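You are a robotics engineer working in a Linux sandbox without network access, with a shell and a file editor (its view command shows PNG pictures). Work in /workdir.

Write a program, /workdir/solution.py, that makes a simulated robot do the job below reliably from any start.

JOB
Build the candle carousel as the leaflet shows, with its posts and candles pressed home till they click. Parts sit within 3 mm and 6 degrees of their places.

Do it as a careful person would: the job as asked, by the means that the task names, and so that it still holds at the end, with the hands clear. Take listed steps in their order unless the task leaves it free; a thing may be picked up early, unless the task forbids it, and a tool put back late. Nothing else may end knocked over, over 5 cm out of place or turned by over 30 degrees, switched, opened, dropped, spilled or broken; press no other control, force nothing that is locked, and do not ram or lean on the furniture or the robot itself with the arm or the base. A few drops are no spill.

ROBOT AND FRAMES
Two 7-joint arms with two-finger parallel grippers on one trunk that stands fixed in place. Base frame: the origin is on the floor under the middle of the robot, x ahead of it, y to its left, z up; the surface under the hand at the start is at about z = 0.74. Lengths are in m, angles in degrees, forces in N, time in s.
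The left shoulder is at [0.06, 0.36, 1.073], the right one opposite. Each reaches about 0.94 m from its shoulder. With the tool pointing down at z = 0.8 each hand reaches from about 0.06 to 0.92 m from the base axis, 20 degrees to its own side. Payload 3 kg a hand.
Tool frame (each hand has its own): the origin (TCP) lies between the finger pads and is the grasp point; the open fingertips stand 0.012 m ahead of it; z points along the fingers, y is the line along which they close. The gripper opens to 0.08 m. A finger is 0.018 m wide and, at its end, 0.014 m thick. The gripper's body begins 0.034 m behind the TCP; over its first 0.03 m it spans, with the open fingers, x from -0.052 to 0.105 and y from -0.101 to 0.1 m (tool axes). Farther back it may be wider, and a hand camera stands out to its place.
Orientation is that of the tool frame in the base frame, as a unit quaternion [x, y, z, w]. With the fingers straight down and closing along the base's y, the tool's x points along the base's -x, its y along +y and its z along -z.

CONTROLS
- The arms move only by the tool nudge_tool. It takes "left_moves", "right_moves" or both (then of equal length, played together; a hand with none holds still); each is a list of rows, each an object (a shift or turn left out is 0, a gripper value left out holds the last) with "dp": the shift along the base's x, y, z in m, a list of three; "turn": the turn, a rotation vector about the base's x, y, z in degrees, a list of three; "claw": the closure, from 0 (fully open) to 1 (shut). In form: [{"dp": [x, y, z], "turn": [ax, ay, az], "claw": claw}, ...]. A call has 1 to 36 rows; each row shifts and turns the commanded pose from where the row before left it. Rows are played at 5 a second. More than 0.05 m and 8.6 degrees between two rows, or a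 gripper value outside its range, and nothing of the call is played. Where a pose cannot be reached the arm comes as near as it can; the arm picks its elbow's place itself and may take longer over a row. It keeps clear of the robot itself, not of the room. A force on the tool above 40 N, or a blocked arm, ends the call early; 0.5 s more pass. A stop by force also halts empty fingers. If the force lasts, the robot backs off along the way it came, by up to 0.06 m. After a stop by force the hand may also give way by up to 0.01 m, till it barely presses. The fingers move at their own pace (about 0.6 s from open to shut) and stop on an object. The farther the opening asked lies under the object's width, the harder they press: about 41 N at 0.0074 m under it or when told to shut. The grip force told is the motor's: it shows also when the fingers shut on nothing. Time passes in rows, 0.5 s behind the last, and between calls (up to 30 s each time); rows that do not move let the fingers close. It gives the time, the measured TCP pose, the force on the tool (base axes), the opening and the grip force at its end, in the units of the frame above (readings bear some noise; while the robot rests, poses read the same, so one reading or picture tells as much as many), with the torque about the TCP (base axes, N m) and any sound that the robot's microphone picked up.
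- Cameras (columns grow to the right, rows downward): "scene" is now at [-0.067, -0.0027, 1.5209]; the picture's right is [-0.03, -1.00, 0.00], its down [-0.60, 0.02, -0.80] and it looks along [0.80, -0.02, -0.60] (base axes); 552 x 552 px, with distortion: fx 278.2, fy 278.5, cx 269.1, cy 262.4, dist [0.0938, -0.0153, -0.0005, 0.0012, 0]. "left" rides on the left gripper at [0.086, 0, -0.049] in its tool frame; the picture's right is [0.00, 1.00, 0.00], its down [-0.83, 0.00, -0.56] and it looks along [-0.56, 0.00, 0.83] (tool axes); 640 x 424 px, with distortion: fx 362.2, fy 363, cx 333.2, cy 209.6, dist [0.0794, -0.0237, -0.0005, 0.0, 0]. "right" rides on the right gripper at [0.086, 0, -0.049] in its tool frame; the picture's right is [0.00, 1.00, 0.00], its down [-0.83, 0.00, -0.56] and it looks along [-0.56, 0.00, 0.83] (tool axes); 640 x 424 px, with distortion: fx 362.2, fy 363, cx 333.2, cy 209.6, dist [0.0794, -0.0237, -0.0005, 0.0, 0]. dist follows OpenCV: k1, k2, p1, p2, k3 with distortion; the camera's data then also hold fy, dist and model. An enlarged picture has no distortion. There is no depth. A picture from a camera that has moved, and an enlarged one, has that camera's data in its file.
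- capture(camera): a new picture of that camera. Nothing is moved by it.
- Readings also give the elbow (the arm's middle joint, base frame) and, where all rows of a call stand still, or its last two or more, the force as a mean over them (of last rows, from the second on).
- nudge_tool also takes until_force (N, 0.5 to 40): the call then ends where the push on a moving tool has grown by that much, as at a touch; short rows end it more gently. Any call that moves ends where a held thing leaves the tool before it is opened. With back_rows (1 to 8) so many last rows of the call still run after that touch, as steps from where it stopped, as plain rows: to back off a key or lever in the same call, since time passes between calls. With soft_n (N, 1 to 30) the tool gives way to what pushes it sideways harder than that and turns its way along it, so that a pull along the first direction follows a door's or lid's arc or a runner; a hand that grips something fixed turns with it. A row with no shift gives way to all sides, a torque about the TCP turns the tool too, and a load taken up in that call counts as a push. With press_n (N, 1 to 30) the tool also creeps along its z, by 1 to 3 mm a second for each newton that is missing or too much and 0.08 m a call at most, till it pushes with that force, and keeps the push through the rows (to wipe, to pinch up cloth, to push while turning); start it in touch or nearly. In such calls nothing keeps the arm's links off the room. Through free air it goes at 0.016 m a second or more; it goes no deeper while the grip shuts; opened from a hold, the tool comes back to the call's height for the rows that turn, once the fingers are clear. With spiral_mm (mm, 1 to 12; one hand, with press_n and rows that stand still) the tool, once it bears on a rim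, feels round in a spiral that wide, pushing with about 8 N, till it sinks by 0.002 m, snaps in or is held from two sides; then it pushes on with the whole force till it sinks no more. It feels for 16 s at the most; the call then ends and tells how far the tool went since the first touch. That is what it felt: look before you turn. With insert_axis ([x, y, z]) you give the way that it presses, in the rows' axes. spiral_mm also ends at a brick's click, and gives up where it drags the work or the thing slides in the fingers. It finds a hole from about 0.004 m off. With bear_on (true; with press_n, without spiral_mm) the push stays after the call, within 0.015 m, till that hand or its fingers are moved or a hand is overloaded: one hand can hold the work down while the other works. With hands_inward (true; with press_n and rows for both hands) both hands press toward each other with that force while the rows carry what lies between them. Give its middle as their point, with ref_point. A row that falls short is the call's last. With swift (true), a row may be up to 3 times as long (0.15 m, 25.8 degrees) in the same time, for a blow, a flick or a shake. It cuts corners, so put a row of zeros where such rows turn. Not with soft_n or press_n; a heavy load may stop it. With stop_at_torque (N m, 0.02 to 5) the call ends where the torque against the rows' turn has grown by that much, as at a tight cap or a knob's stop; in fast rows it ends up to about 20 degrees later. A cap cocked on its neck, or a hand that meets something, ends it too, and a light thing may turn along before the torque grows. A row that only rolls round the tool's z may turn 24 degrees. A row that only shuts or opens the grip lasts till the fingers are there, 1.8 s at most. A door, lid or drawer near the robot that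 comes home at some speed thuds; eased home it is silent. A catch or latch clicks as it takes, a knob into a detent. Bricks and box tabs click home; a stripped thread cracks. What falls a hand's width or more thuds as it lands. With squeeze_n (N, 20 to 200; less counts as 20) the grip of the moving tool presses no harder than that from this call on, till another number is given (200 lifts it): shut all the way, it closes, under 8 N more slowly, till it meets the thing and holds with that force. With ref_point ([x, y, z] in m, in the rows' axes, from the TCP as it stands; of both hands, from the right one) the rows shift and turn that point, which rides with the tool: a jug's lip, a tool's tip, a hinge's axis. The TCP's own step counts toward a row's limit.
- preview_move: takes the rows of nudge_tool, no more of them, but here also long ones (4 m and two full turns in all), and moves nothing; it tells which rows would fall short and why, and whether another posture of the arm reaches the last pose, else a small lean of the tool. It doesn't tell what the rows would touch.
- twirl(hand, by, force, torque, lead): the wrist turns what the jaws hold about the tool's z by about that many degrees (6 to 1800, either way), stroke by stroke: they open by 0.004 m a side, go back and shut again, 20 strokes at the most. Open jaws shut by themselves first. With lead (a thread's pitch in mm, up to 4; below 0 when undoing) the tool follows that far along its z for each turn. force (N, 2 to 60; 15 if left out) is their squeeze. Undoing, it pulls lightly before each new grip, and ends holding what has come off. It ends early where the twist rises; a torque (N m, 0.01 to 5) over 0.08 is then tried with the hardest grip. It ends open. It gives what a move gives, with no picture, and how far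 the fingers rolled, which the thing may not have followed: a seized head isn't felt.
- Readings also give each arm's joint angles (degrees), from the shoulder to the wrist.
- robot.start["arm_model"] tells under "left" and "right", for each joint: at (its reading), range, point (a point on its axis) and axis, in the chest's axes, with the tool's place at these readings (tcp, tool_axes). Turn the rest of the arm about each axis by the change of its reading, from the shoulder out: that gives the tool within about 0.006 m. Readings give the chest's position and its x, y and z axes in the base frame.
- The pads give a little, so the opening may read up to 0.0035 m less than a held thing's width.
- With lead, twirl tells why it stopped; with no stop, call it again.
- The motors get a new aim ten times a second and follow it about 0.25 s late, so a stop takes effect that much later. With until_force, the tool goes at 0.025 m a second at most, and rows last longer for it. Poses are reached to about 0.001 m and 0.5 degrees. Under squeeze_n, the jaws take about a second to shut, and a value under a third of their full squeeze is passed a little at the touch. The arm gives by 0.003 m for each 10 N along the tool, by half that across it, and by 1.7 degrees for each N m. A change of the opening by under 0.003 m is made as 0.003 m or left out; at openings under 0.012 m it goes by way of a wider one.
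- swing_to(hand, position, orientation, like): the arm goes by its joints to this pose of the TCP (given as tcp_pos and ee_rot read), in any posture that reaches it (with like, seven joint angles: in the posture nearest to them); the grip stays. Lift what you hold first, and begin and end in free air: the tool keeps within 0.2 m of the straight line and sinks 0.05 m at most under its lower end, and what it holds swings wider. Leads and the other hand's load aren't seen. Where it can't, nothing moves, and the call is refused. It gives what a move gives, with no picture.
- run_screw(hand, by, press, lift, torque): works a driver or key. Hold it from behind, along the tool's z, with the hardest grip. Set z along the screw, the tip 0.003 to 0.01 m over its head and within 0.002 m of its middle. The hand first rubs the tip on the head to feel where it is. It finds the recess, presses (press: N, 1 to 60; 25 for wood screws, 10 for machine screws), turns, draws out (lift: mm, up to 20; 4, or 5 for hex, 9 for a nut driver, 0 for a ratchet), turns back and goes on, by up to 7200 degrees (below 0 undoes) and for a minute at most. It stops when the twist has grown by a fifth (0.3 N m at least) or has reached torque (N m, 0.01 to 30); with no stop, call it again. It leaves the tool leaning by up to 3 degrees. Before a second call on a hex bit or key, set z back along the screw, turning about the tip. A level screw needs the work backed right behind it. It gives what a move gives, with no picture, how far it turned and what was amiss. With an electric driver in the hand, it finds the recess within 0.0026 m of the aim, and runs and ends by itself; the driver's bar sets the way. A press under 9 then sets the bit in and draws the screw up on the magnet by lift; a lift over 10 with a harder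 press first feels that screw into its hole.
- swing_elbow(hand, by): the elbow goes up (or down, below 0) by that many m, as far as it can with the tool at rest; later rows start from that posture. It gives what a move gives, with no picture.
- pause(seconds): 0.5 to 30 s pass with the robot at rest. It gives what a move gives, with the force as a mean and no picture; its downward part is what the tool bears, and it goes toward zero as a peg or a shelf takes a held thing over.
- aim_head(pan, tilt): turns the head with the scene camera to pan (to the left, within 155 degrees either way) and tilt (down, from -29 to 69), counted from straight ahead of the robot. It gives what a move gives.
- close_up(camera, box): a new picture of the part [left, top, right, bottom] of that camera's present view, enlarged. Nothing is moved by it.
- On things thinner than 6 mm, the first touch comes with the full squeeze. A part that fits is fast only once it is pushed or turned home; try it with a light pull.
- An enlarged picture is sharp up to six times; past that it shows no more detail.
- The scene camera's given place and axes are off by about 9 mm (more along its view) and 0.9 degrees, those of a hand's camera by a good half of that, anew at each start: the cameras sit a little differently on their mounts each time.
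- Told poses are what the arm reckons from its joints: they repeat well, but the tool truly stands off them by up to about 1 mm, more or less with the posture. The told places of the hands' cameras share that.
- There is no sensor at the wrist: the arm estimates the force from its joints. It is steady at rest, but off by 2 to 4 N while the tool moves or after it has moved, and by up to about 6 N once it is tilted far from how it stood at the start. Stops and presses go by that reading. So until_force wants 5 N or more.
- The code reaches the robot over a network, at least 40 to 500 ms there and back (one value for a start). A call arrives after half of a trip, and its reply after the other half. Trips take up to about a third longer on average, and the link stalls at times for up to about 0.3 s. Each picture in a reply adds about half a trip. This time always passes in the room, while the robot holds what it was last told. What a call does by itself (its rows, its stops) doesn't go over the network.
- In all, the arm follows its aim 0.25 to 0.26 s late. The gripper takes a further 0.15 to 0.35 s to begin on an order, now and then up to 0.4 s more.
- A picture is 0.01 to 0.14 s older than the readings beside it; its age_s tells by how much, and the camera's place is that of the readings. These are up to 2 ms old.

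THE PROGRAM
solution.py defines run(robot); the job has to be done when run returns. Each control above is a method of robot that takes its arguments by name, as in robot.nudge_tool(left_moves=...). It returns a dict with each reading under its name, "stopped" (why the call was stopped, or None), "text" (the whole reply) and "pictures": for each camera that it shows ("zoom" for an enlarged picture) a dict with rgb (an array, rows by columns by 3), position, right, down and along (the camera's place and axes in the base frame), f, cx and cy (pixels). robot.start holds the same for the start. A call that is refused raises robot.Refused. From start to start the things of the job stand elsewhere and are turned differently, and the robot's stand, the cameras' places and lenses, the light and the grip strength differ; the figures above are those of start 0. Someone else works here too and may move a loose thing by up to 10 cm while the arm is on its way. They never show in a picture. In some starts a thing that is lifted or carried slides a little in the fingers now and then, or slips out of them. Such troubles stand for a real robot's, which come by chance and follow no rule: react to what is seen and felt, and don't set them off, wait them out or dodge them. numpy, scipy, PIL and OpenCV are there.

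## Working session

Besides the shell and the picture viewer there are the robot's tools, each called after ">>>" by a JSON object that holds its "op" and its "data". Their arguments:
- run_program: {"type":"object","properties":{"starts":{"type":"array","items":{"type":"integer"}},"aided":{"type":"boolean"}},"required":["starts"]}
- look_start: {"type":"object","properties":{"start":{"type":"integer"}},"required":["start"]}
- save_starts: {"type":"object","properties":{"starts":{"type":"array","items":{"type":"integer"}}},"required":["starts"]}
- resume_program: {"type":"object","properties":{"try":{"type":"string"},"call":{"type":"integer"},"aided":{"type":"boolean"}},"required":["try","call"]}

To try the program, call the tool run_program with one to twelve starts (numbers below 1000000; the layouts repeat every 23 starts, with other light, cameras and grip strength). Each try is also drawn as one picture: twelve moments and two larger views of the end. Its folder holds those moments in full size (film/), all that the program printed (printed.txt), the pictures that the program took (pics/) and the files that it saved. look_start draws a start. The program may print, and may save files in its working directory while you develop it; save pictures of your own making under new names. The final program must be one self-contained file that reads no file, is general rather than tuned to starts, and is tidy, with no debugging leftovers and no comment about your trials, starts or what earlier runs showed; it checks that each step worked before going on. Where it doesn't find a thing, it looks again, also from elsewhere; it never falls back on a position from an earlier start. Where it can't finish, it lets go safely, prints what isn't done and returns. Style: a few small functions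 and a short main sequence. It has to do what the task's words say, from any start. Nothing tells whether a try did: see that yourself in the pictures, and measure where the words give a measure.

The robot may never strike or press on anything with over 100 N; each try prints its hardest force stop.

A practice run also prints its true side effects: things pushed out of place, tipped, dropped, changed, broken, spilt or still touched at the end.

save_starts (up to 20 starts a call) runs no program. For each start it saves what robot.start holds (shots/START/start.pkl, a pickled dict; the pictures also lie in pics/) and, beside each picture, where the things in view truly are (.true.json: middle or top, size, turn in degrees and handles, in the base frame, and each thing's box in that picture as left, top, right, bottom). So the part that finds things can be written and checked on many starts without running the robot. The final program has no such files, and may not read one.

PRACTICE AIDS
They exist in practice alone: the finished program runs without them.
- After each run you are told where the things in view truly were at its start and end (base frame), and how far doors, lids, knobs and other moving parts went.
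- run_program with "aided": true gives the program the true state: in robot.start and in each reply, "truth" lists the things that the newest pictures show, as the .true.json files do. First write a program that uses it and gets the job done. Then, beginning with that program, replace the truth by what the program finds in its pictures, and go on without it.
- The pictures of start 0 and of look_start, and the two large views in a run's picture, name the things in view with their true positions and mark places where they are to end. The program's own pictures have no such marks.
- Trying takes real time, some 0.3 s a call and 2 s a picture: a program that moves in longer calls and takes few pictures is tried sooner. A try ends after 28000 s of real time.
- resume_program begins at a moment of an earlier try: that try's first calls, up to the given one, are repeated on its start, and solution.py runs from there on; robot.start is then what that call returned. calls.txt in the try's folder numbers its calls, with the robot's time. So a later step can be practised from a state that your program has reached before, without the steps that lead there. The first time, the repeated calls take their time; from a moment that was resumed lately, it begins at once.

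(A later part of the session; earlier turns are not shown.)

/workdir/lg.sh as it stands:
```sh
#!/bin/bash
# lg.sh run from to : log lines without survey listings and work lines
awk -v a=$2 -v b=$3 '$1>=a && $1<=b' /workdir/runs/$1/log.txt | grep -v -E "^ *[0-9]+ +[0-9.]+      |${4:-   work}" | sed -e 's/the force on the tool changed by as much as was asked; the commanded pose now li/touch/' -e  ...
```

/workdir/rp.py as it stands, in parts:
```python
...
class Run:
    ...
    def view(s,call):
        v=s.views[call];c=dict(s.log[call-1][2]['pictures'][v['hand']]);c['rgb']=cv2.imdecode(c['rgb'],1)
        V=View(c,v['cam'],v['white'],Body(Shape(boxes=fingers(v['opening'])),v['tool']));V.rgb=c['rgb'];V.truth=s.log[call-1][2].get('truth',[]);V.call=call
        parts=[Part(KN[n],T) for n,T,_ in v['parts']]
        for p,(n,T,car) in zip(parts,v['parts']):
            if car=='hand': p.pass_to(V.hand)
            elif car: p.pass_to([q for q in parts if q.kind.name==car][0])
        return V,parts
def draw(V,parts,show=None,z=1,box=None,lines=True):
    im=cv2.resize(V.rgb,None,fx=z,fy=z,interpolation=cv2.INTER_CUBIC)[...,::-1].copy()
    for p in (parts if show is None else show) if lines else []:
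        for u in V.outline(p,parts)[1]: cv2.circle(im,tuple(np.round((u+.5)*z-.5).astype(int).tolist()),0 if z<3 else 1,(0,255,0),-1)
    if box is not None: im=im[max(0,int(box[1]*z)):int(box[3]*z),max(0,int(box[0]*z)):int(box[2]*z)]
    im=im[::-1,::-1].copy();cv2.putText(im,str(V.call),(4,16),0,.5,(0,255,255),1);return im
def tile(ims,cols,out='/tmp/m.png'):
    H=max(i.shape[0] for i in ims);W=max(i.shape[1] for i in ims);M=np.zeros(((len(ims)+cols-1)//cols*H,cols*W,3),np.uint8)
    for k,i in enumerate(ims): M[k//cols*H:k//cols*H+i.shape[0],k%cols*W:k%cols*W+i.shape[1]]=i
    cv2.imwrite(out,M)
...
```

```bash
cd /workdir; for s in 6 8 9 10 11 27; do python ev.py 023_start$s | grep -v -E "(MOVED|SLID) (wooden fir|carousel turntable|carousel base|brass spindle \[0)" | cut -c1-150 | head -24; done; ./lg.sh 023_start8 78 100 "xxx"
```

```text
== 023_start6
159 ** FELL carousel turntable [ 1. 0.6 15.9] now [659. 1. 780.] tilt 4
324 ** SLID brass spindle [-0.3 1. 0. ] tilt 3->0 z 989 w 14.8
505 END cpu 206
== 023_start8
331 ** SLID brass spindle [ 0.6 1. -0.3] tilt 4->1 z 989 w 15.0
456 TROUBLE in choose_detour no hand can bring a candle to its seat
477 TROUBLE in choose_detour no hand can bring a candle to its seat
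501 TROUBLE in choose_detour no hand can bring a candle to its seat
525 TROUBLE in choose_detour no hand can bring a candle to its seat
549 TROUBLE in choose_detour no hand can bring a candle to its seat
574 TROUBLE in choose_detour no hand can bring a candle to its seat
598 TROUBLE in choose_detour no hand can bring a candle to its seat
622 TROUBLE in choose_detour no hand can bring a candle to its seat
646 TROUBLE in choose_detour no hand can bring a candle to its seat
670 TROUBLE in choose_detour no hand can bring a candle to its seat
678 END cpu 325
== 023_start9
243 inserted False [ 0.4 1. 12.6] lean 0.3 spin -0
307 inserted False [ 0.5 0.8 12.2] lean 0.2 spin 0
355 ** SLID brass spindle [-0.2 0.6 0.3] tilt 3->0 z 989 w 15.1
421 TROUBLE in put the right hand does not reach its aim
423 ** SLID slim candle [ 0.1 -0.8 0.1] tilt 0->10 z 1081 w 13.8
426 ** SLID slim candle [-0.2 0.8 -0. ] tilt 10->0 z 837 w 13.8
570 END cpu 185
== 023_start10
137 ** FELL carousel turntable [ 0.2 0.4 14.6] now [596. 59. 779.] tilt 2
223 ** SLID turned post [-5. -0.5 7.1] tilt 0->0 z 942 w 15.6
233 inserted False [-0.2 -0.1 19.8] lean 0.5 spin 0
243 inserted False [ 0.3 0.5 17.9] lean 0.3 spin -0
246 ** SLID turned post [-1.6 -0.3 -2.2] tilt 0->1 z 968 w 15.6
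338 ** FELL top cross [ 0.4 0.3 -172.1] now [661. 401. 758.] tilt 0
341 TROUBLE in measure_held the cross slipped out
400 ** SLID brass spindle [-0.3 -0.4 2. ] tilt 3->0 z 987 w 15.2
460 ** MOVED wooden snowman [-3. -1. 0.] now [580. 31. 797.] tilt 0
462 ** MOVED turned post [-3. -1. 0.] now [637. 10. 819.] tilt 0
486 inserted False [ 0.4 0.3 10.8] lean 0.2 spin 0
497 ** SLID slim candle [-0.9 -2. 0.3] tilt 0->1 z 799 w 13.7
542 ** MOVED vane wheel [-3. -2. 0.] now [ 641. -229. 769.] tilt 0
548 ** SLID slim candle [ 0.7 -0.4 -0.3] tilt 0->10 z 979 w 14.1
559 ** SLID slim candle [-0.5 0.1 0.3] tilt 10->1 z 936 w 14.1
580 ** MOVED turned post [-3. 1. 0.] now [543. 14. 819.] tilt 0
637 END cpu 248
== 023_start11
192 ** SLID wooden snowman [-0.4 0.5 1.5] tilt 0->7 z 889 w 22.5
199 ** SLID wooden snowman [0.4 0.8 0.1] tilt 7->3 z 797 w 22.5
324 ** FELL top cross [ -0.2 0.4 -118.4] now [767. 370. 758.] tilt 0
324 TROUBLE in put the left hand was stopped on its way
385 ** SLID brass spindle [-0. 0.1 -0. ] tilt 3->0 z 972 w 15.1
428 ** SLID slim candle [-1.4 1.7 0.1] tilt 0->1 z 799 w 13.9
559 END cpu 197
== 023_start27
348 ** SLID brass spindle [ 0.2 0.3 -0.4] tilt 3->0 z 990 w 14.8
392 TROUBLE in put the right hand does not reach its aim
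394 ** SLID slim candle [-0.4 0.1 -0.3] tilt 0->10 z 1081 w 14.1
397 ** SLID slim candle [0. 0.4 0.4] tilt 10->0 z 882 w 14.1
539 inserted False [ 0.5 -0.2 6.8] lean 0.2 spin 0
589 END cpu 187
 86 180.4 rest base moved [ 0.8 0.7 -0.1] lean 0.1 0.91 vs truth [0.9 0.2 0.8]
 89 185.1 fetched [782.9 58.2 740.3] lean 0.1 spin -0 vs truth [-0.1 0.2 0.8] w 20.2 local [-22.4 83.2 36.1] lean 179.7 spin -75
 90 187.4 -> row 6 (left hand): touch [] [0.6638, 0.0595, 0.7769] [-3.4, 0.5, -1.3] 0.0202
 94 190.5 work [750.4 59.8 740.2] lean 0.1 spin 0 0.89 vs truth [0.4 0.9 0.7]
 94 190.5 base at [750.4 59.8 740.2] lean 0.1 spin 0
 94 190.5 CHOOSE 1s left turntable [712.4 239.5 745.9] lean 0.2 spin 5 | tool [712.4 239.5 773.9] lean 170.1 spin -25 | seat [ 0 0 24]
 100 201.4 rest turntable moved [0.2 1. 0.3] lean 0.1 0.86 vs truth [0.6 0.5 0.2]
```

```bash
cd /workdir; python - <<'E'
from rp import *
import re
for s in (9,11,27):
    R=Run(f'023_start{s}');h='left' if s==11 else 'right'
    c0=[int(l.split()[0]) for l in open(R.dir+'/log.txt') if 'TROUBLE' in l][0]
    print([' '.join(l.split())[:170] for l in open(R.dir+'/log.txt') if 'CHOOSE' in l and int(l.split()[0])<=c0][-1])
    for c in range(c0-6,c0+1):
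        n,k,o=R.log[c-1]; print(s,c,n,len(k.get(h+'_moves',[])),o.get(h+'_tcp_pos'),o.get(h+'_joint angles'),o.get(h+'_contact_force'),(o.get('stopped') or '')[:70],[l[60:200] for l in o['text'].split('\n') if 'short' in l])
E
```

```text
405 646.5 CHOOSE 7s right candle [ 565. -249.5 744.3] lean 0.0 spin 0 | tool [ 565. -249.5 800.3] lean 170.0 spin 120 | seat [ 0. 86. 23.]
9 415 nudge_tool 1 [0.5648, -0.249, 0.85] [132.8, -31.9, -124.6, 130.6, -27.2, 37.7, -92.6] [-0.1, 0.2, 1.3]  []
9 416 nudge_tool 2 [0.5639, -0.249, 0.8007] [138.7, -37.7, -132.2, 129.2, -34.5, 33.6, -88.4] [0.5, -0.6, 1.1]  []
9 417 nudge_tool 1 [0.564, -0.2491, 0.8007] [138.7, -37.7, -132.2, 129.2, -34.5, 33.6, -88.3] [0.6, -0.9, 1.4]  []
9 418 nudge_tool 5 [0.5636, -0.2494, 0.9573] [115.2, -20.2, -103.8, 129.6, -13.4, 49.6, -99.8] [1.5, 0.5, 0.0]  []
9 419 nudge_tool 17 [0.5238, 0.1015, 0.9581] [163.6, -72.8, -90.7, 102.6, -83.4, 84.2, 83.6] [0.0, -0.5, 0.5]  ['ow 17 (row 17: joint 1 at its end (1 is at the shoulder); short by 0.017 m and 5.0 degrees)']
9 420 nudge_tool 1 [0.5235, 0.1014, 0.9579] [163.6, -72.7, -90.8, 102.7, -83.2, 84.1, 83.8] [0.6, -0.7, 0.2]  ['ow 1 (row 1: joint 1 at its end (1 is at the shoulder); short by 0.017 m and 5.0 degrees)']
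9 421 nudge_tool 1 [0.5235, 0.1015, 0.9579] [163.6, -72.6, -90.8, 102.7, -83.2, 84.1, 83.9] [0.4, -0.8, 0.0]  ['ow 1 (row 1: joint 1 at its end (1 is at the shoulder); short by 0.017 m and 5.0 degrees)']
314 564.6 CHOOSE 0s left cross [765.1 372.2 747.9] lean 0.1 spin 42 | tool [765.1 372.2 771.9] lean 179.9 spin -63 | seat [ 0 0 125]
11 318 nudge_tool 3 [0.7655, 0.3732, 0.8316] [2.9, 44.7, -4.8, 88.5, 4.6, 47.0, -66.3] [-0.6, 0.9, 1.8]  []
11 319 nudge_tool 2 [0.7656, 0.3732, 0.8318] [3.0, 44.7, -4.8, 88.5, 4.6, 47.0, -66.3] [-0.6, 0.8, 1.8]  []
11 320 capture 0 None None None  []
11 321 nudge_tool 1 [0.7667, 0.3709, 0.8214] [3.0, 45.9, -4.7, 87.9, 4.6, 46.3, -66.1] [0.1, 1.1, 0.5]  []
11 322 nudge_tool 2 [0.7672, 0.3718, 0.7723] [2.5, 51.5, -4.1, 86.0, 4.7, 42.7, -66.2] [0.6, 0.5, 1.9]  []
11 323 nudge_tool 1 [0.7672, 0.3718, 0.7723] [2.4, 51.4, -4.0, 86.0, 4.5, 42.6, -66.6] [1.0, -0.2, 1.5]  []
11 324 nudge_tool 5 [0.7674, 0.3714, 0.8907] [2.4, 39.3, -4.2, 88.3, 3.3, 52.2, -65.9] [0.2, 0.4, 1.5] stopped in row 4 (left hand): the held thing left the tool; the comman []
376 574.4 CHOOSE 10s right candle [494.6 -70. 745.7] lean 0.0 spin 0 | tool [494.6 -70. 801.7] lean 170.0 spin 135 | seat [-86. 0. 23.]
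27 386 nudge_tool 1 [0.4942, -0.0689, 0.8522] [152.8, -33.6, -123.1, 129.8, -30.2, 38.0, -84.3] [-0.4, 1.4, 0.7]  []
27 387 nudge_tool 2 [0.4951, -0.0705, 0.8016] [152.5, -44.9, -125.0, 127.3, -46.3, 37.7, -74.5] [-0.3, 0.3, -2.0]  []
27 388 nudge_tool 1 [0.4951, -0.0704, 0.8017] [152.5, -44.9, -125.0, 127.3, -46.3, 37.7, -74.5] [-0.2, 0.2, -2.0]  []
27 389 nudge_tool 5 [0.4955, -0.0701, 0.9574] [132.5, -34.2, -98.1, 127.8, -30.3, 53.2, -81.5] [-0.8, 0.5, -1.6]  []
27 390 nudge_tool 19 [0.5119, 0.1057, 0.9565] [163.6, -72.8, -90.6, 104.2, -83.5, 83.7, 84.9] [0.2, -0.3, -1.5]  ['ow 19 (row 19: joint 1 at its end (1 is at the shoulder); short by 0.007 m and 4.0 degrees)']
27 391 nudge_tool 1 [0.5116, 0.1057, 0.9565] [163.5, -72.7, -90.6, 104.2, -83.4, 83.6, 84.7] [-0.8, 1.5, -1.4]  ['ow 1 (row 1: joint 1 at its end (1 is at the shoulder); short by 0.007 m and 4.0 degrees)']
27 392 nudge_tool 1 [0.5116, 0.1057, 0.9566] [163.5, -72.7, -90.6, 104.2, -83.4, 83.6, 84.7] [-0.7, 1.4, -1.4]  ['ow 1 (row 1: joint 1 at its end (1 is at the shoulder); short by 0.007 m and 4.0 degrees)']
```

```bash
cd /workdir; ./lg.sh 023_start10 440 640 "   work|snap" | cut -c1-150; for s in 6 11; do ./lg.sh 023_start$s 84 100 xxx | head -6; done
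```

```text
 440 792.0 fetched [ 510.5 -118.3 743.1] lean 0.2 spin 0 vs truth [-2.6 1.7 0.1] w 14.1 local [10.2 0.4 55.2] lean 169.7 spin 135
 444 799.5 held [10.4 2.6 55.3] lean 169.5 spin 135 0.52 w 14.1 vs truth [2.6 1.5 0. ] 0.9s
 447 807.2 held [10.4 2.6 55.3] lean 169.5 spin 135 0.47 w 14.1 vs truth [ 2.8 1.8 -0.2] 0.7s
 450 810.3 held [10.4 2.6 55.3] lean 169.5 spin 135 0.43 w 14.1 vs truth [ 2.8 1.6 -0.1] 0.7s
 453 813.5 held [10.4 2.6 55.3] lean 169.5 spin 135 0.44 w 14.1 vs truth [ 2.8 1.7 -0.1] 0.7s
 456 816.6 held [10.4 2.6 55.3] lean 169.5 spin 135 0.35 w 14.1 vs truth [2.9 1.5 0.1] 0.8s
 456 816.6 aligned True [-0.1 -0.4 22.3] lean 0.2 spin 0 | tool [508.2 63.4 841.4] lean 169.6 spin -2
 458 820.2 inserted True [-0.1 -0. -1.8] lean 0.2 spin 0
 461 823.0 pressed True
 465 826.5 rest candle moved [-0.3 0.5 -0.3] lean 0.1 0.59 vs truth [-0.4 2.8 2.1]
 465 826.5 DONE candle
 465 826.5 CHOOSE 8s left candle [ 512.6 -179.7 742.5] lean 0.1 spin 0 | tool [ 512.6 -179.6 798.5] lean 170.0 spin -105 | seat [ -0. -86. 23.]
 474 862.8 rest candle moved [-2.7 -1.8 0.9] lean 0.0 0.60 vs truth [-2.2 -2.5 0.4]
 477 868.9 fetched [ 509.9 -181.5 743.4] lean 0.0 spin -0 vs truth [-1.2 -2.5 0.4] w 13.7 local [10.2 0.5 55.7] lean 170.2 spin -105
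 481 875.2 held [10.5 -0.4 56.3] lean 170.1 spin -105 0.87 w 13.7 vs truth [-1.9 -0.2 0. ] 0.6s
 484 883.9 held [10.5 -0.7 56.3] lean 170.1 spin -105 0.89 w 13.7 vs truth [-2.7 0.4 -0. ] 0.5s
 484 883.9 aligned True [ 0.3 0.2 21.9] lean 0.1 spin 0 | tool [677.7 55.2 841.3] lean 169.9 spin 177
 486 887.3 -> row 1 (left hand): touch [] [0.6778, 0.055, 0.8302] [-1.9, 0.1, -0.9] 0.0137
 486 887.3 inserted False [ 0.4 0.3 10.8] lean 0.2 spin 0
 490 891.0 held [10.4 -0.6 56.3] lean 170.1 spin -105 0.93 w 13.7 vs truth [-2.6 -0. -0.6] 0.6s
 493 898.5 held [10.4 -0.5 56.2] lean 170.1 spin -106 0.90 w 13.7 vs truth [-2.8 -0.4 -0.6] 0.5s
 493 898.5 aligned True [ 0.1 0.3 21.4] lean 0.3 spin 0 | tool [677.5 55.4 840.5] lean 170.1 spin 177
 495 901.7 -> row 1 (left hand): touch [] [0.6775, 0.0545, 0.8302] [-0.5, 0.0, 0.0] 0.0137
 496 905.7 -> row 5 (left hand): it sank and bears again, or is held from two sides; the commanded pose is now th [] [0.6765, 0.054, 0.8182] [-3.3, 1.
 496 905.7 inserted True [ 0.6 -1. -0.9] lean 0.2 spin -0
 500 909.5 pressed True
 504 912.9 rest candle moved [0.1 0.1 0.2] lean 0.1 0.64 vs truth [-0.8 -0.2 2.3]
 504 912.9 DONE candle
 504 912.9 CHOOSE 5s left candle [ 509.6 -239.5 745.3] lean 0.1 spin 0 | tool [ 509.6 -239.4 801.3] lean 170.0 spin -60 | seat [86. 0. 23.]
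 510 931.5 rest candle moved [-1.3 0.1 -0.1] lean 0.1 0.59 vs truth [-1.7 -0.4 2.2]
 513 938.0 fetched [ 508.3 -239.4 745.2] lean 0.1 spin 0 vs truth [-0.7 -0.4 2.2] w 13.7 local [10. 0.2 56.1] lean 170.3 spin -60
 517 944.3 held [10.2 -0.4 56.7] lean 170.3 spin -60 0.70 w 13.7 vs truth [-0.9 -0.6 0.9] 0.7s
 520 953.8 held [10.1 -0.4 56.4] lean 170.3 spin -60 0.84 w 13.7 vs truth [-1.4 -0.5 1.9] 0.6s
 520 953.8 aligned True [ 0.5 -0.2 22.5] lean 0.2 spin 0 | tool [596. 143. 842.1] lean 170.3 spin -92
 522 957.6 -> row 1 (left hand): touch [] [0.5961, 0.1436, 0.8206] [-1.6, 0.2, 1.4] 0.0137
 522 957.6 inserted True [0.2 0.4 1. ] lean 0.2 spin 0
 526 961.4 pressed True
 530 964.8 rest candle moved [ 0.1 -0.2 0.1] lean 0.1 0.60 vs truth [-0.9 -0.4 2.4]
 530 964.8 DONE candle
 530 964.8 CHOOSE 2s right candle [ 506.6 -298.4 747.4] lean 0.0 spin -0 | tool [ 506.7 -298.4 803.4] lean 170.0 spin 135 | seat [-86. 0. 23.]
 539 983.9 rest candle moved [ 0.3 -3. -0.9] lean 0.2 0.67 vs truth [-1.1 -2.5 3.5]
 542 989.3 fetched [ 507. -301.5 746.5] lean 0.2 spin -0 vs truth [ 0.9 -0.5 3.5] w 14.1 local [ 9.1 -0.2 55.4] lean 170.2 spin 135
 546 995.1 held [ 9.1 -0.2 55.4] lean 170.2 spin 135 0.18 w 14.1 vs truth [ 0.7 -1. 4.1] 1.0s
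 554 1010.2 inspected [ 9.3 0.4 56.3] lean 169.6 spin 135 0.84 vs truth [-0.2 0.5 2.2] 5.1s
 561 1027.4 held [ 9.3 0.4 56.3] lean 169.6 spin 135 0.14 w 14.1 vs truth [-0.5 -0.5 2.6] 1.1s
 564 1035.3 held [ 9.3 0.4 56.3] lean 169.6 spin 135 0.15 w 14.1 vs truth [-0.2 -0.4 2.5] 0.8s
 567 1038.5 held [ 9.4 1.9 56.5] lean 169.5 spin 135 0.35 w 14.1 vs truth [-0.5 -0. 2.3] 0.9s
 570 1041.9 held [ 9.4 1.9 56.5] lean 169.5 spin 135 0.23 w 14.1 vs truth [-0.7 0.1 2.7] 0.8s
 573 1045.1 held [ 9.4 1.9 56.5] lean 169.5 spin 135 0.23 w 14.1 vs truth [-0.6 -0. 2.8] 0.9s
 573 1045.1 aligned True [-0. 0.8 22.1] lean 0.1 spin -0 | tool [586.6 -26.9 842.1] lean 169.8 spin 87
 575 1049.2 -> row 1 (right hand): the force on the tool changed by as much as was asked; the commanded pose now l [] [0.5869, -0.0272, 0.8213] [0.8, 
 575 1049.2 inserted True [0. 0.9 1.3] lean 0.2 spin 0
 579 1052.9 pressed True
 583 1056.5 rest candle moved [-0.5 0.2 -0.1] lean 0.1 0.67 vs truth [-3. -0.1 2.5]
 583 1056.5 DONE candle
 583 1056.5 CHOOSE 0s right vane wheel [ 643.3 -229.7 745.7] lean 1.0 spin 39 | tool [ 643.1 -229.1 782.7] lean 179.0 spin 54 | seat [ 0 0 168]
 592 1075.2 rest vane wheel moved [-4.2 1.4 -0.5] lean 1.1 0.95 vs truth [-2.2 0.9 -0.8]
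 595 1081.3 fetched [ 639.1 -228.3 745.2] lean 1.1 spin 39 vs truth [ 0.8 -0.1 -0.8] w 23.2 local [-0.2 -0.3 37. ] lean 179.9 spin 15
 599 1086.9 held [-0.2 -0.3 37. ] lean 179.9 spin 15 0.16 w 23.2 vs truth [-0.2 0.2 -0.6] 6.4s
 607 1106.5 inspected [ 0.6 0.8 36. ] lean 179.4 spin 14 0.70 vs truth [-0.4 0.7 -0.2] 14.0s
 614 1131.5 held [ 0.6 0.8 36. ] lean 179.4 spin 14 0.25 w 23.2 vs truth [-1.5 0.2 -0.2] 7.1s
 617 1141.5 held [ 0.7 2.8 36.1] lean 178.8 spin 14 0.45 w 23.2 vs truth [-3.3 0.8 -0. ] 6.9s
 620 1150.9 held [ 0.6 2.9 36.1] lean 178.3 spin 13 0.40 w 23.2 vs truth [-2.6 0.4 -0. ] 7.1s
 623 1160.5 held [ 0.5 2.7 36.1] lean 178.5 spin 14 0.39 w 23.2 vs truth [-2.7 0.3 0. ] 1.6s
 623 1160.5 aligned True [ 0.5 -0.2 25.3] lean 0.4 spin 0 | tool [592.3 60.2 969.2] lean 177.9 spin 56
 625 1165.1 inserted True [ 0.6 -0. 0.2] lean 0.5 spin 0
 629 1169.1 rest vane wheel moved [ 0.7 -0.7 -0.4] lean 0.6 0.92 vs truth [-1.6 1. -0.9]
 629 1169.1 DONE vane wheel
 637 1182.8 END cpu 248
 86 190.3 rest base moved [-1.8 0.3 -0.2] lean 0.1 0.87 vs truth [-0.5 0.5 0.6]
 89 195.8 fetched [736.5 -1.5 740.1] lean 0.1 spin 4 vs truth [-0.5 0.5 0.6] w 20.4 local [-21.6 -83.2 37.6] lean 180.0 spin 75
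 94 203.3 work [658.7 0. 740.5] lean 0.1 spin 4 0.88 vs truth [-0.3 0. 1. ]
 94 203.3 base at [658.7 0. 740.5] lean 0.1 spin 4
 94 203.3 CHOOSE 1s left turntable [726.4 200.3 746.4] lean 0.2 spin 64 | tool [726.3 200.3 774.4] lean 179.8 spin -131 | seat [ 0 0 24]
 89 203.8 rest base moved [-1.4 0.7 2.3] lean 0.1 0.89 vs truth [0.7 1.6 2.2]
 92 209.2 fetched [723.7 35.6 741.7] lean 0.1 spin 1 vs truth [-0.3 1.6 2.2] w 20.2 local [-22.4 82.7 37.1] lean 179.7 spin -75
 97 216.3 work [659.7 26.5 741.5] lean 0.0 spin 2 0.89 vs truth [0.7 1.5 2. ]
 97 216.3 base at [659.7 26.5 741.5] lean 0.0 spin 2
 97 216.3 CHOOSE 1s left turntable [734.9 212.3 745.4] lean 0.2 spin 82 | tool [734.8 212.2 773.4] lean 179.8 spin -53 | seat [ 0 0 24]
```

```bash
cd /workdir; python - <<'E'
from rp import *
ims=[]
for s,cs in ((8,(86,94)),(6,None),(11,None)):
    R=Run(f'023_start{s}')
    c0=[int(l.split()[0]) for l in open(R.dir+'/log.txt') if 'base at' in l][0]
    for c in range(c0-6,c0-2):
        n,k,o=R.log[c-1];h='left' if 'left_moves' in k else 'right'
        print(s,c,h,len(k.get(h+'_moves',[])),np.sum([r.get('dp',[0,0,0]) for r in k.get(h+'_moves',[{}])],0)*1e3,o.get(h+'_tcp_pos'),o.get(h+'_contact_force'),(o.get('stopped') or '')[:200])
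    cs=[c for c in R.views if c<=c0]
    ims+=[draw(*R.view(c),lines=False) for c in (cs[-6],cs[-1])]
tile(ims,2)
E
```

```text
8 88 left 2 [  0.    0.2 -50.6] [0.6972, 0.0585, 0.7767] [-0.5, 2.3, -0.9] 
8 89 left 1 [0. 0. 0.] [0.6969, 0.0583, 0.7766] [-1.9, 2.0, -0.7] 
8 90 left 16 [-122.1   -0.     0. ] [0.6638, 0.0595, 0.7769] [-3.4, 0.5, -1.3] stopped in row 6 (left hand): the force on the tool changed by as much as was asked; the commanded pose now lies on the row's line, as far along as the tool got
8 91 left 1 [0. 0. 0.] [0.6642, 0.0588, 0.7765] [-0.8, -0.2, -0.5] 
6 88 right 2 [ -0.3   0.3 -49.5] [0.6505, -0.007, 0.7772] [-1.9, -0.3, 0.7] 
6 89 right 1 [0. 0. 0.] [0.6507, -0.0073, 0.7775] [-0.5, -0.8, 1.1] 
6 90 right 10 [-78.3  -0.    0. ] [0.5729, -0.0073, 0.7774] [3.6, -1.4, -0.3] 
6 91 right 1 [0. 0. 0.] [0.5724, -0.0073, 0.7772] [-0.3, -0.9, -0.3] 
11 91 left 2 [ -0.    0.2 -50.1] [0.6382, 0.0341, 0.7784] [0.0, 1.2, 1.5] 
11 92 left 1 [0. 0. 0.] [0.6378, 0.0338, 0.7784] [-0.4, 0.3, 1.1] 
11 93 left 9 [-65.1 -10.    0. ] [0.574, 0.0252, 0.778] [3.1, 2.6, 0.4] 
11 94 left 1 [0. 0. 0.] [0.5729, 0.024, 0.779] [0.3, 1.7, 0.8] 
```

View /tmp/m.png

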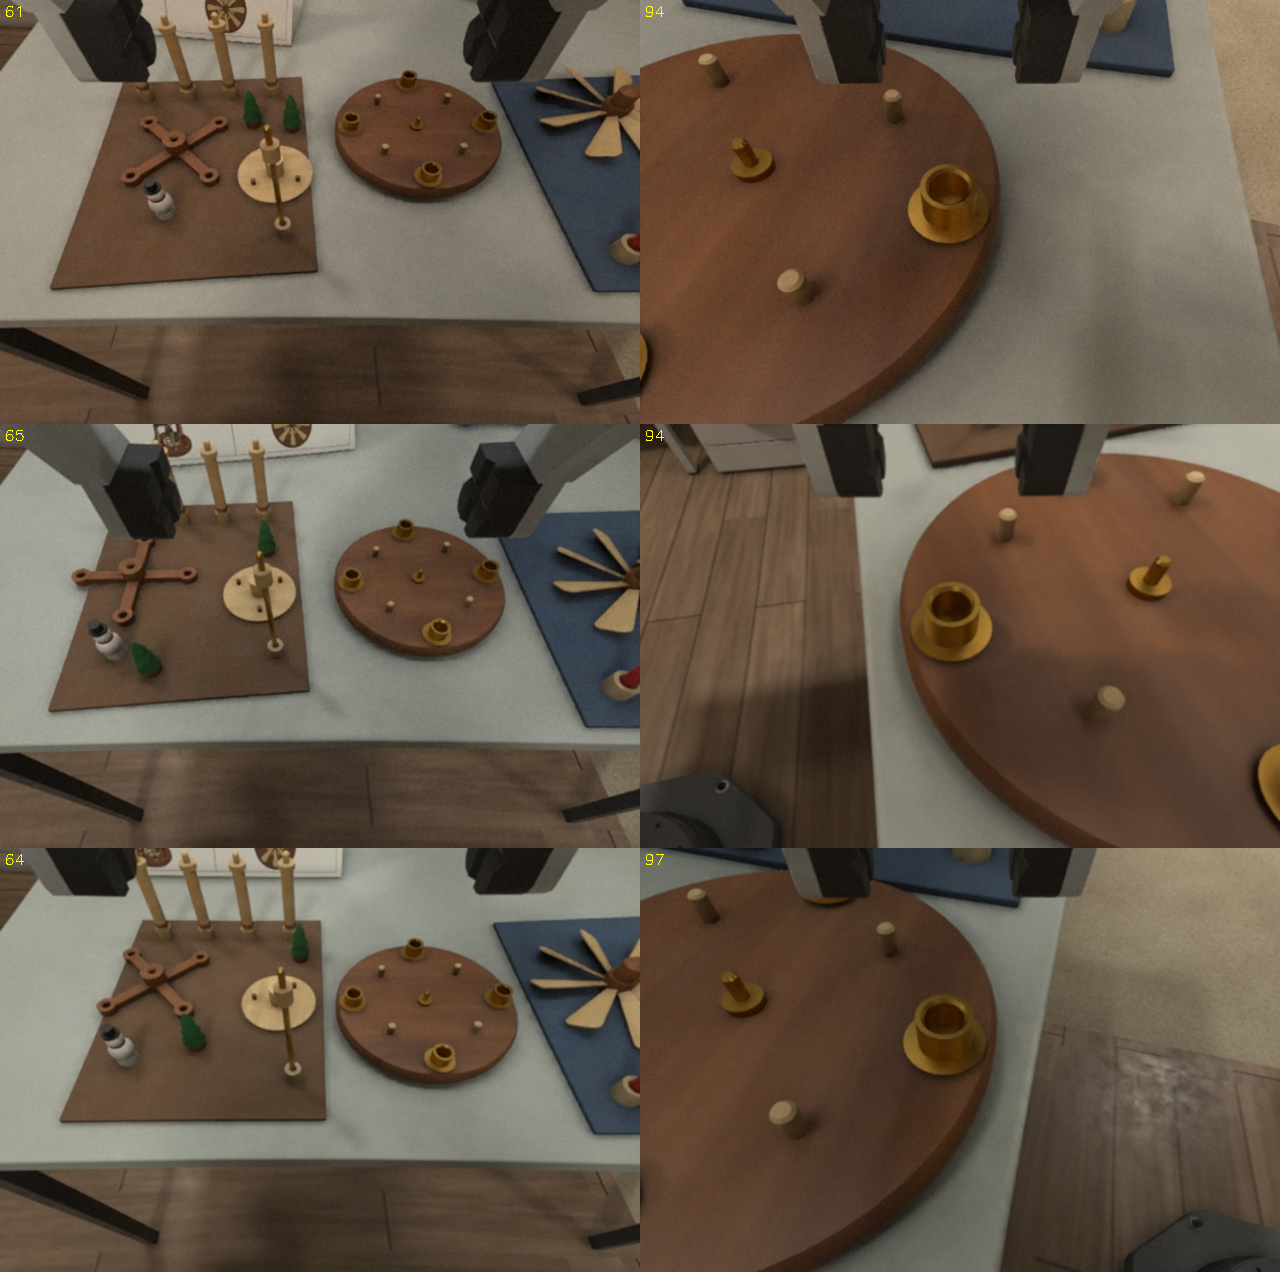

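```bash
cd /workdir; for r in 023_start6 023_start8 023_start9 023_start10 023_start11 023_start27 019_start5 019_start7 021_start10; do echo $r; grep calibrated runs/$r/log.txt | tr -s ' ' | cut -c1-150; done; python - <<'E'
from rp import *
R=Run('023_start10')
cs=[c for c in R.views if c<62]; print([(c,R.views[c]['hand']) for c in cs])
tile([draw(*R.view(c)) for c in cs[2:]],3)
im=cv2.imread('/tmp/m.png');cv2.imwrite('/tmp/m.png',cv2.resize(im,None,fx=.75,fy=.75,interpolation=cv2.INTER_AREA))
E
```

```text
023_start6
 37 74.1 calibrated left [ 4.1 4.9 -4.8] [ 1.7 -1.2 2.3] [738.2 -2.1 740.6] lean 0.0 spin 4 vs truth [ 1.2 -0.1 1.1]
 57 110.5 calibrated right [ 0.6 -1.9 6.9] [0.1 4.1 0.3] [737.1 -1.6 740.3] lean 0.0 spin 4 vs truth [0.1 0.4 0.8]
023_start8
 36 66.6 calibrated left [ 0.4 -0.5 4.9] [-0.3 5.1 -1.2] [782.8 58.1 740.4] lean 0.0 spin -0 vs truth [0.8 0.1 0.9]
 53 95.5 calibrated right [ 4.9 -1.4 -8.8] [-4. 3.1 0.4] [782.4 57.5 739.5] lean 0.0 spin -0 vs truth [ 0.4 -0.5 0. ]
023_start9
 36 66.0 calibrated left [3.3 1.9 2.1] [-1.7 -1. 2.2] [702.7 113. 739.9] lean 0.0 spin 86 vs truth [-0.2 1. 0.4]
 56 98.2 calibrated right [-1.5 1. -1.8] [-4. -4.7 -1.7] [702.8 112.3 739.4] lean 0.0 spin 86 vs truth [-0.2 0.3 -0.1]
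023_start10
 37 74.8 calibrated left [ 4.1 -1.2 3. ] [ 5.3 5.3 -0.9] [679.4 57.9 739.6] lean 0.0 spin 88 vs truth [-0.5 -1.1 0.1]
 57 109.6 calibrated right [2.2 4.7 7.7] [-1.9 -7.1 0.2] [679.5 58.4 739.5] lean 0.2 spin 88 vs truth [-0.5 -0.5 -0. ]
023_start11
 36 76.7 calibrated left [-1.4 -5.5 9.6] [ 1.5 3.2 -0.6] [723. 34.5 739.7] lean 0.0 spin 1 vs truth [0. 0.5 0.2]
 56 111.8 calibrated right [2.2 2. 1.1] [1.4 1.7 0.8] [723.1 33.9 740.1] lean 0.0 spin 1 vs truth [ 0.1 -0.1 0.6]
023_start27
 37 67.4 calibrated left [ 2.8 1.5 14. ] [-4.9 0.7 -3.7] [689.8 113.6 739.8] lean 0.0 spin 1 vs truth [-0.2 0.6 0.3]
 57 100.6 calibrated right [4.6 3.9 0.6] [-1.6 3.1 6.4] [689.9 113.9 740.1] lean 0.0 spin 1 vs truth [-0.1 0.9 0.6]
019_start5
 37 61.5 calibrated left [ 1.9 0.4 10.6] [-0.7 4. 2.9] [669.6 65. 739.2] lean 0.0 spin 0 vs truth [-0.4 0. -0.3]
 57 95.6 calibrated right [-4. -2.4 -6.3] [-3.1 -1.9 -1.8] [669.9 64.3 740.2] lean 0.0 spin 0 vs truth [-0.1 -0.7 0.7]
019_start7
 37 73.0 calibrated left [8.1 2.2 3.3] [-1.7 -2.8 -2.5] [708.3 0. 739.1] lean 0.0 spin 10 vs truth [-0.7 -1. -0.4]
 57 108.1 calibrated right [-2.9 -3.1 -4.9] [ 3.5 0.5 -0.4] [708.5 0.9 740.1] lean 0.0 spin 10 vs truth [-0.5 -0.1 0.6]
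021_start10
 37 74.5 calibrated left [ 4.8 -1.5 2.9] [4.8 3.5 0.2] [679.5 57.9 739.3] lean 0.0 spin 88 vs truth [-0.5 -1.1 -0.2]
 57 109.8 calibrated right [-2.7 4.5 6.8] [-4. 2.6 -0.7] [680. 58.8 740.2] lean 0.0 spin 88 vs truth [-0. -0.2 0.7]
[(9, 'left'), (17, 'right'), (25, 'left'), (28, 'left'), (31, 'left'), (34, 'left'), (37, 'left'), (45, 'right'), (48, 'right'), (51, 'right'), (54, 'right'), (57, 'right')]
```

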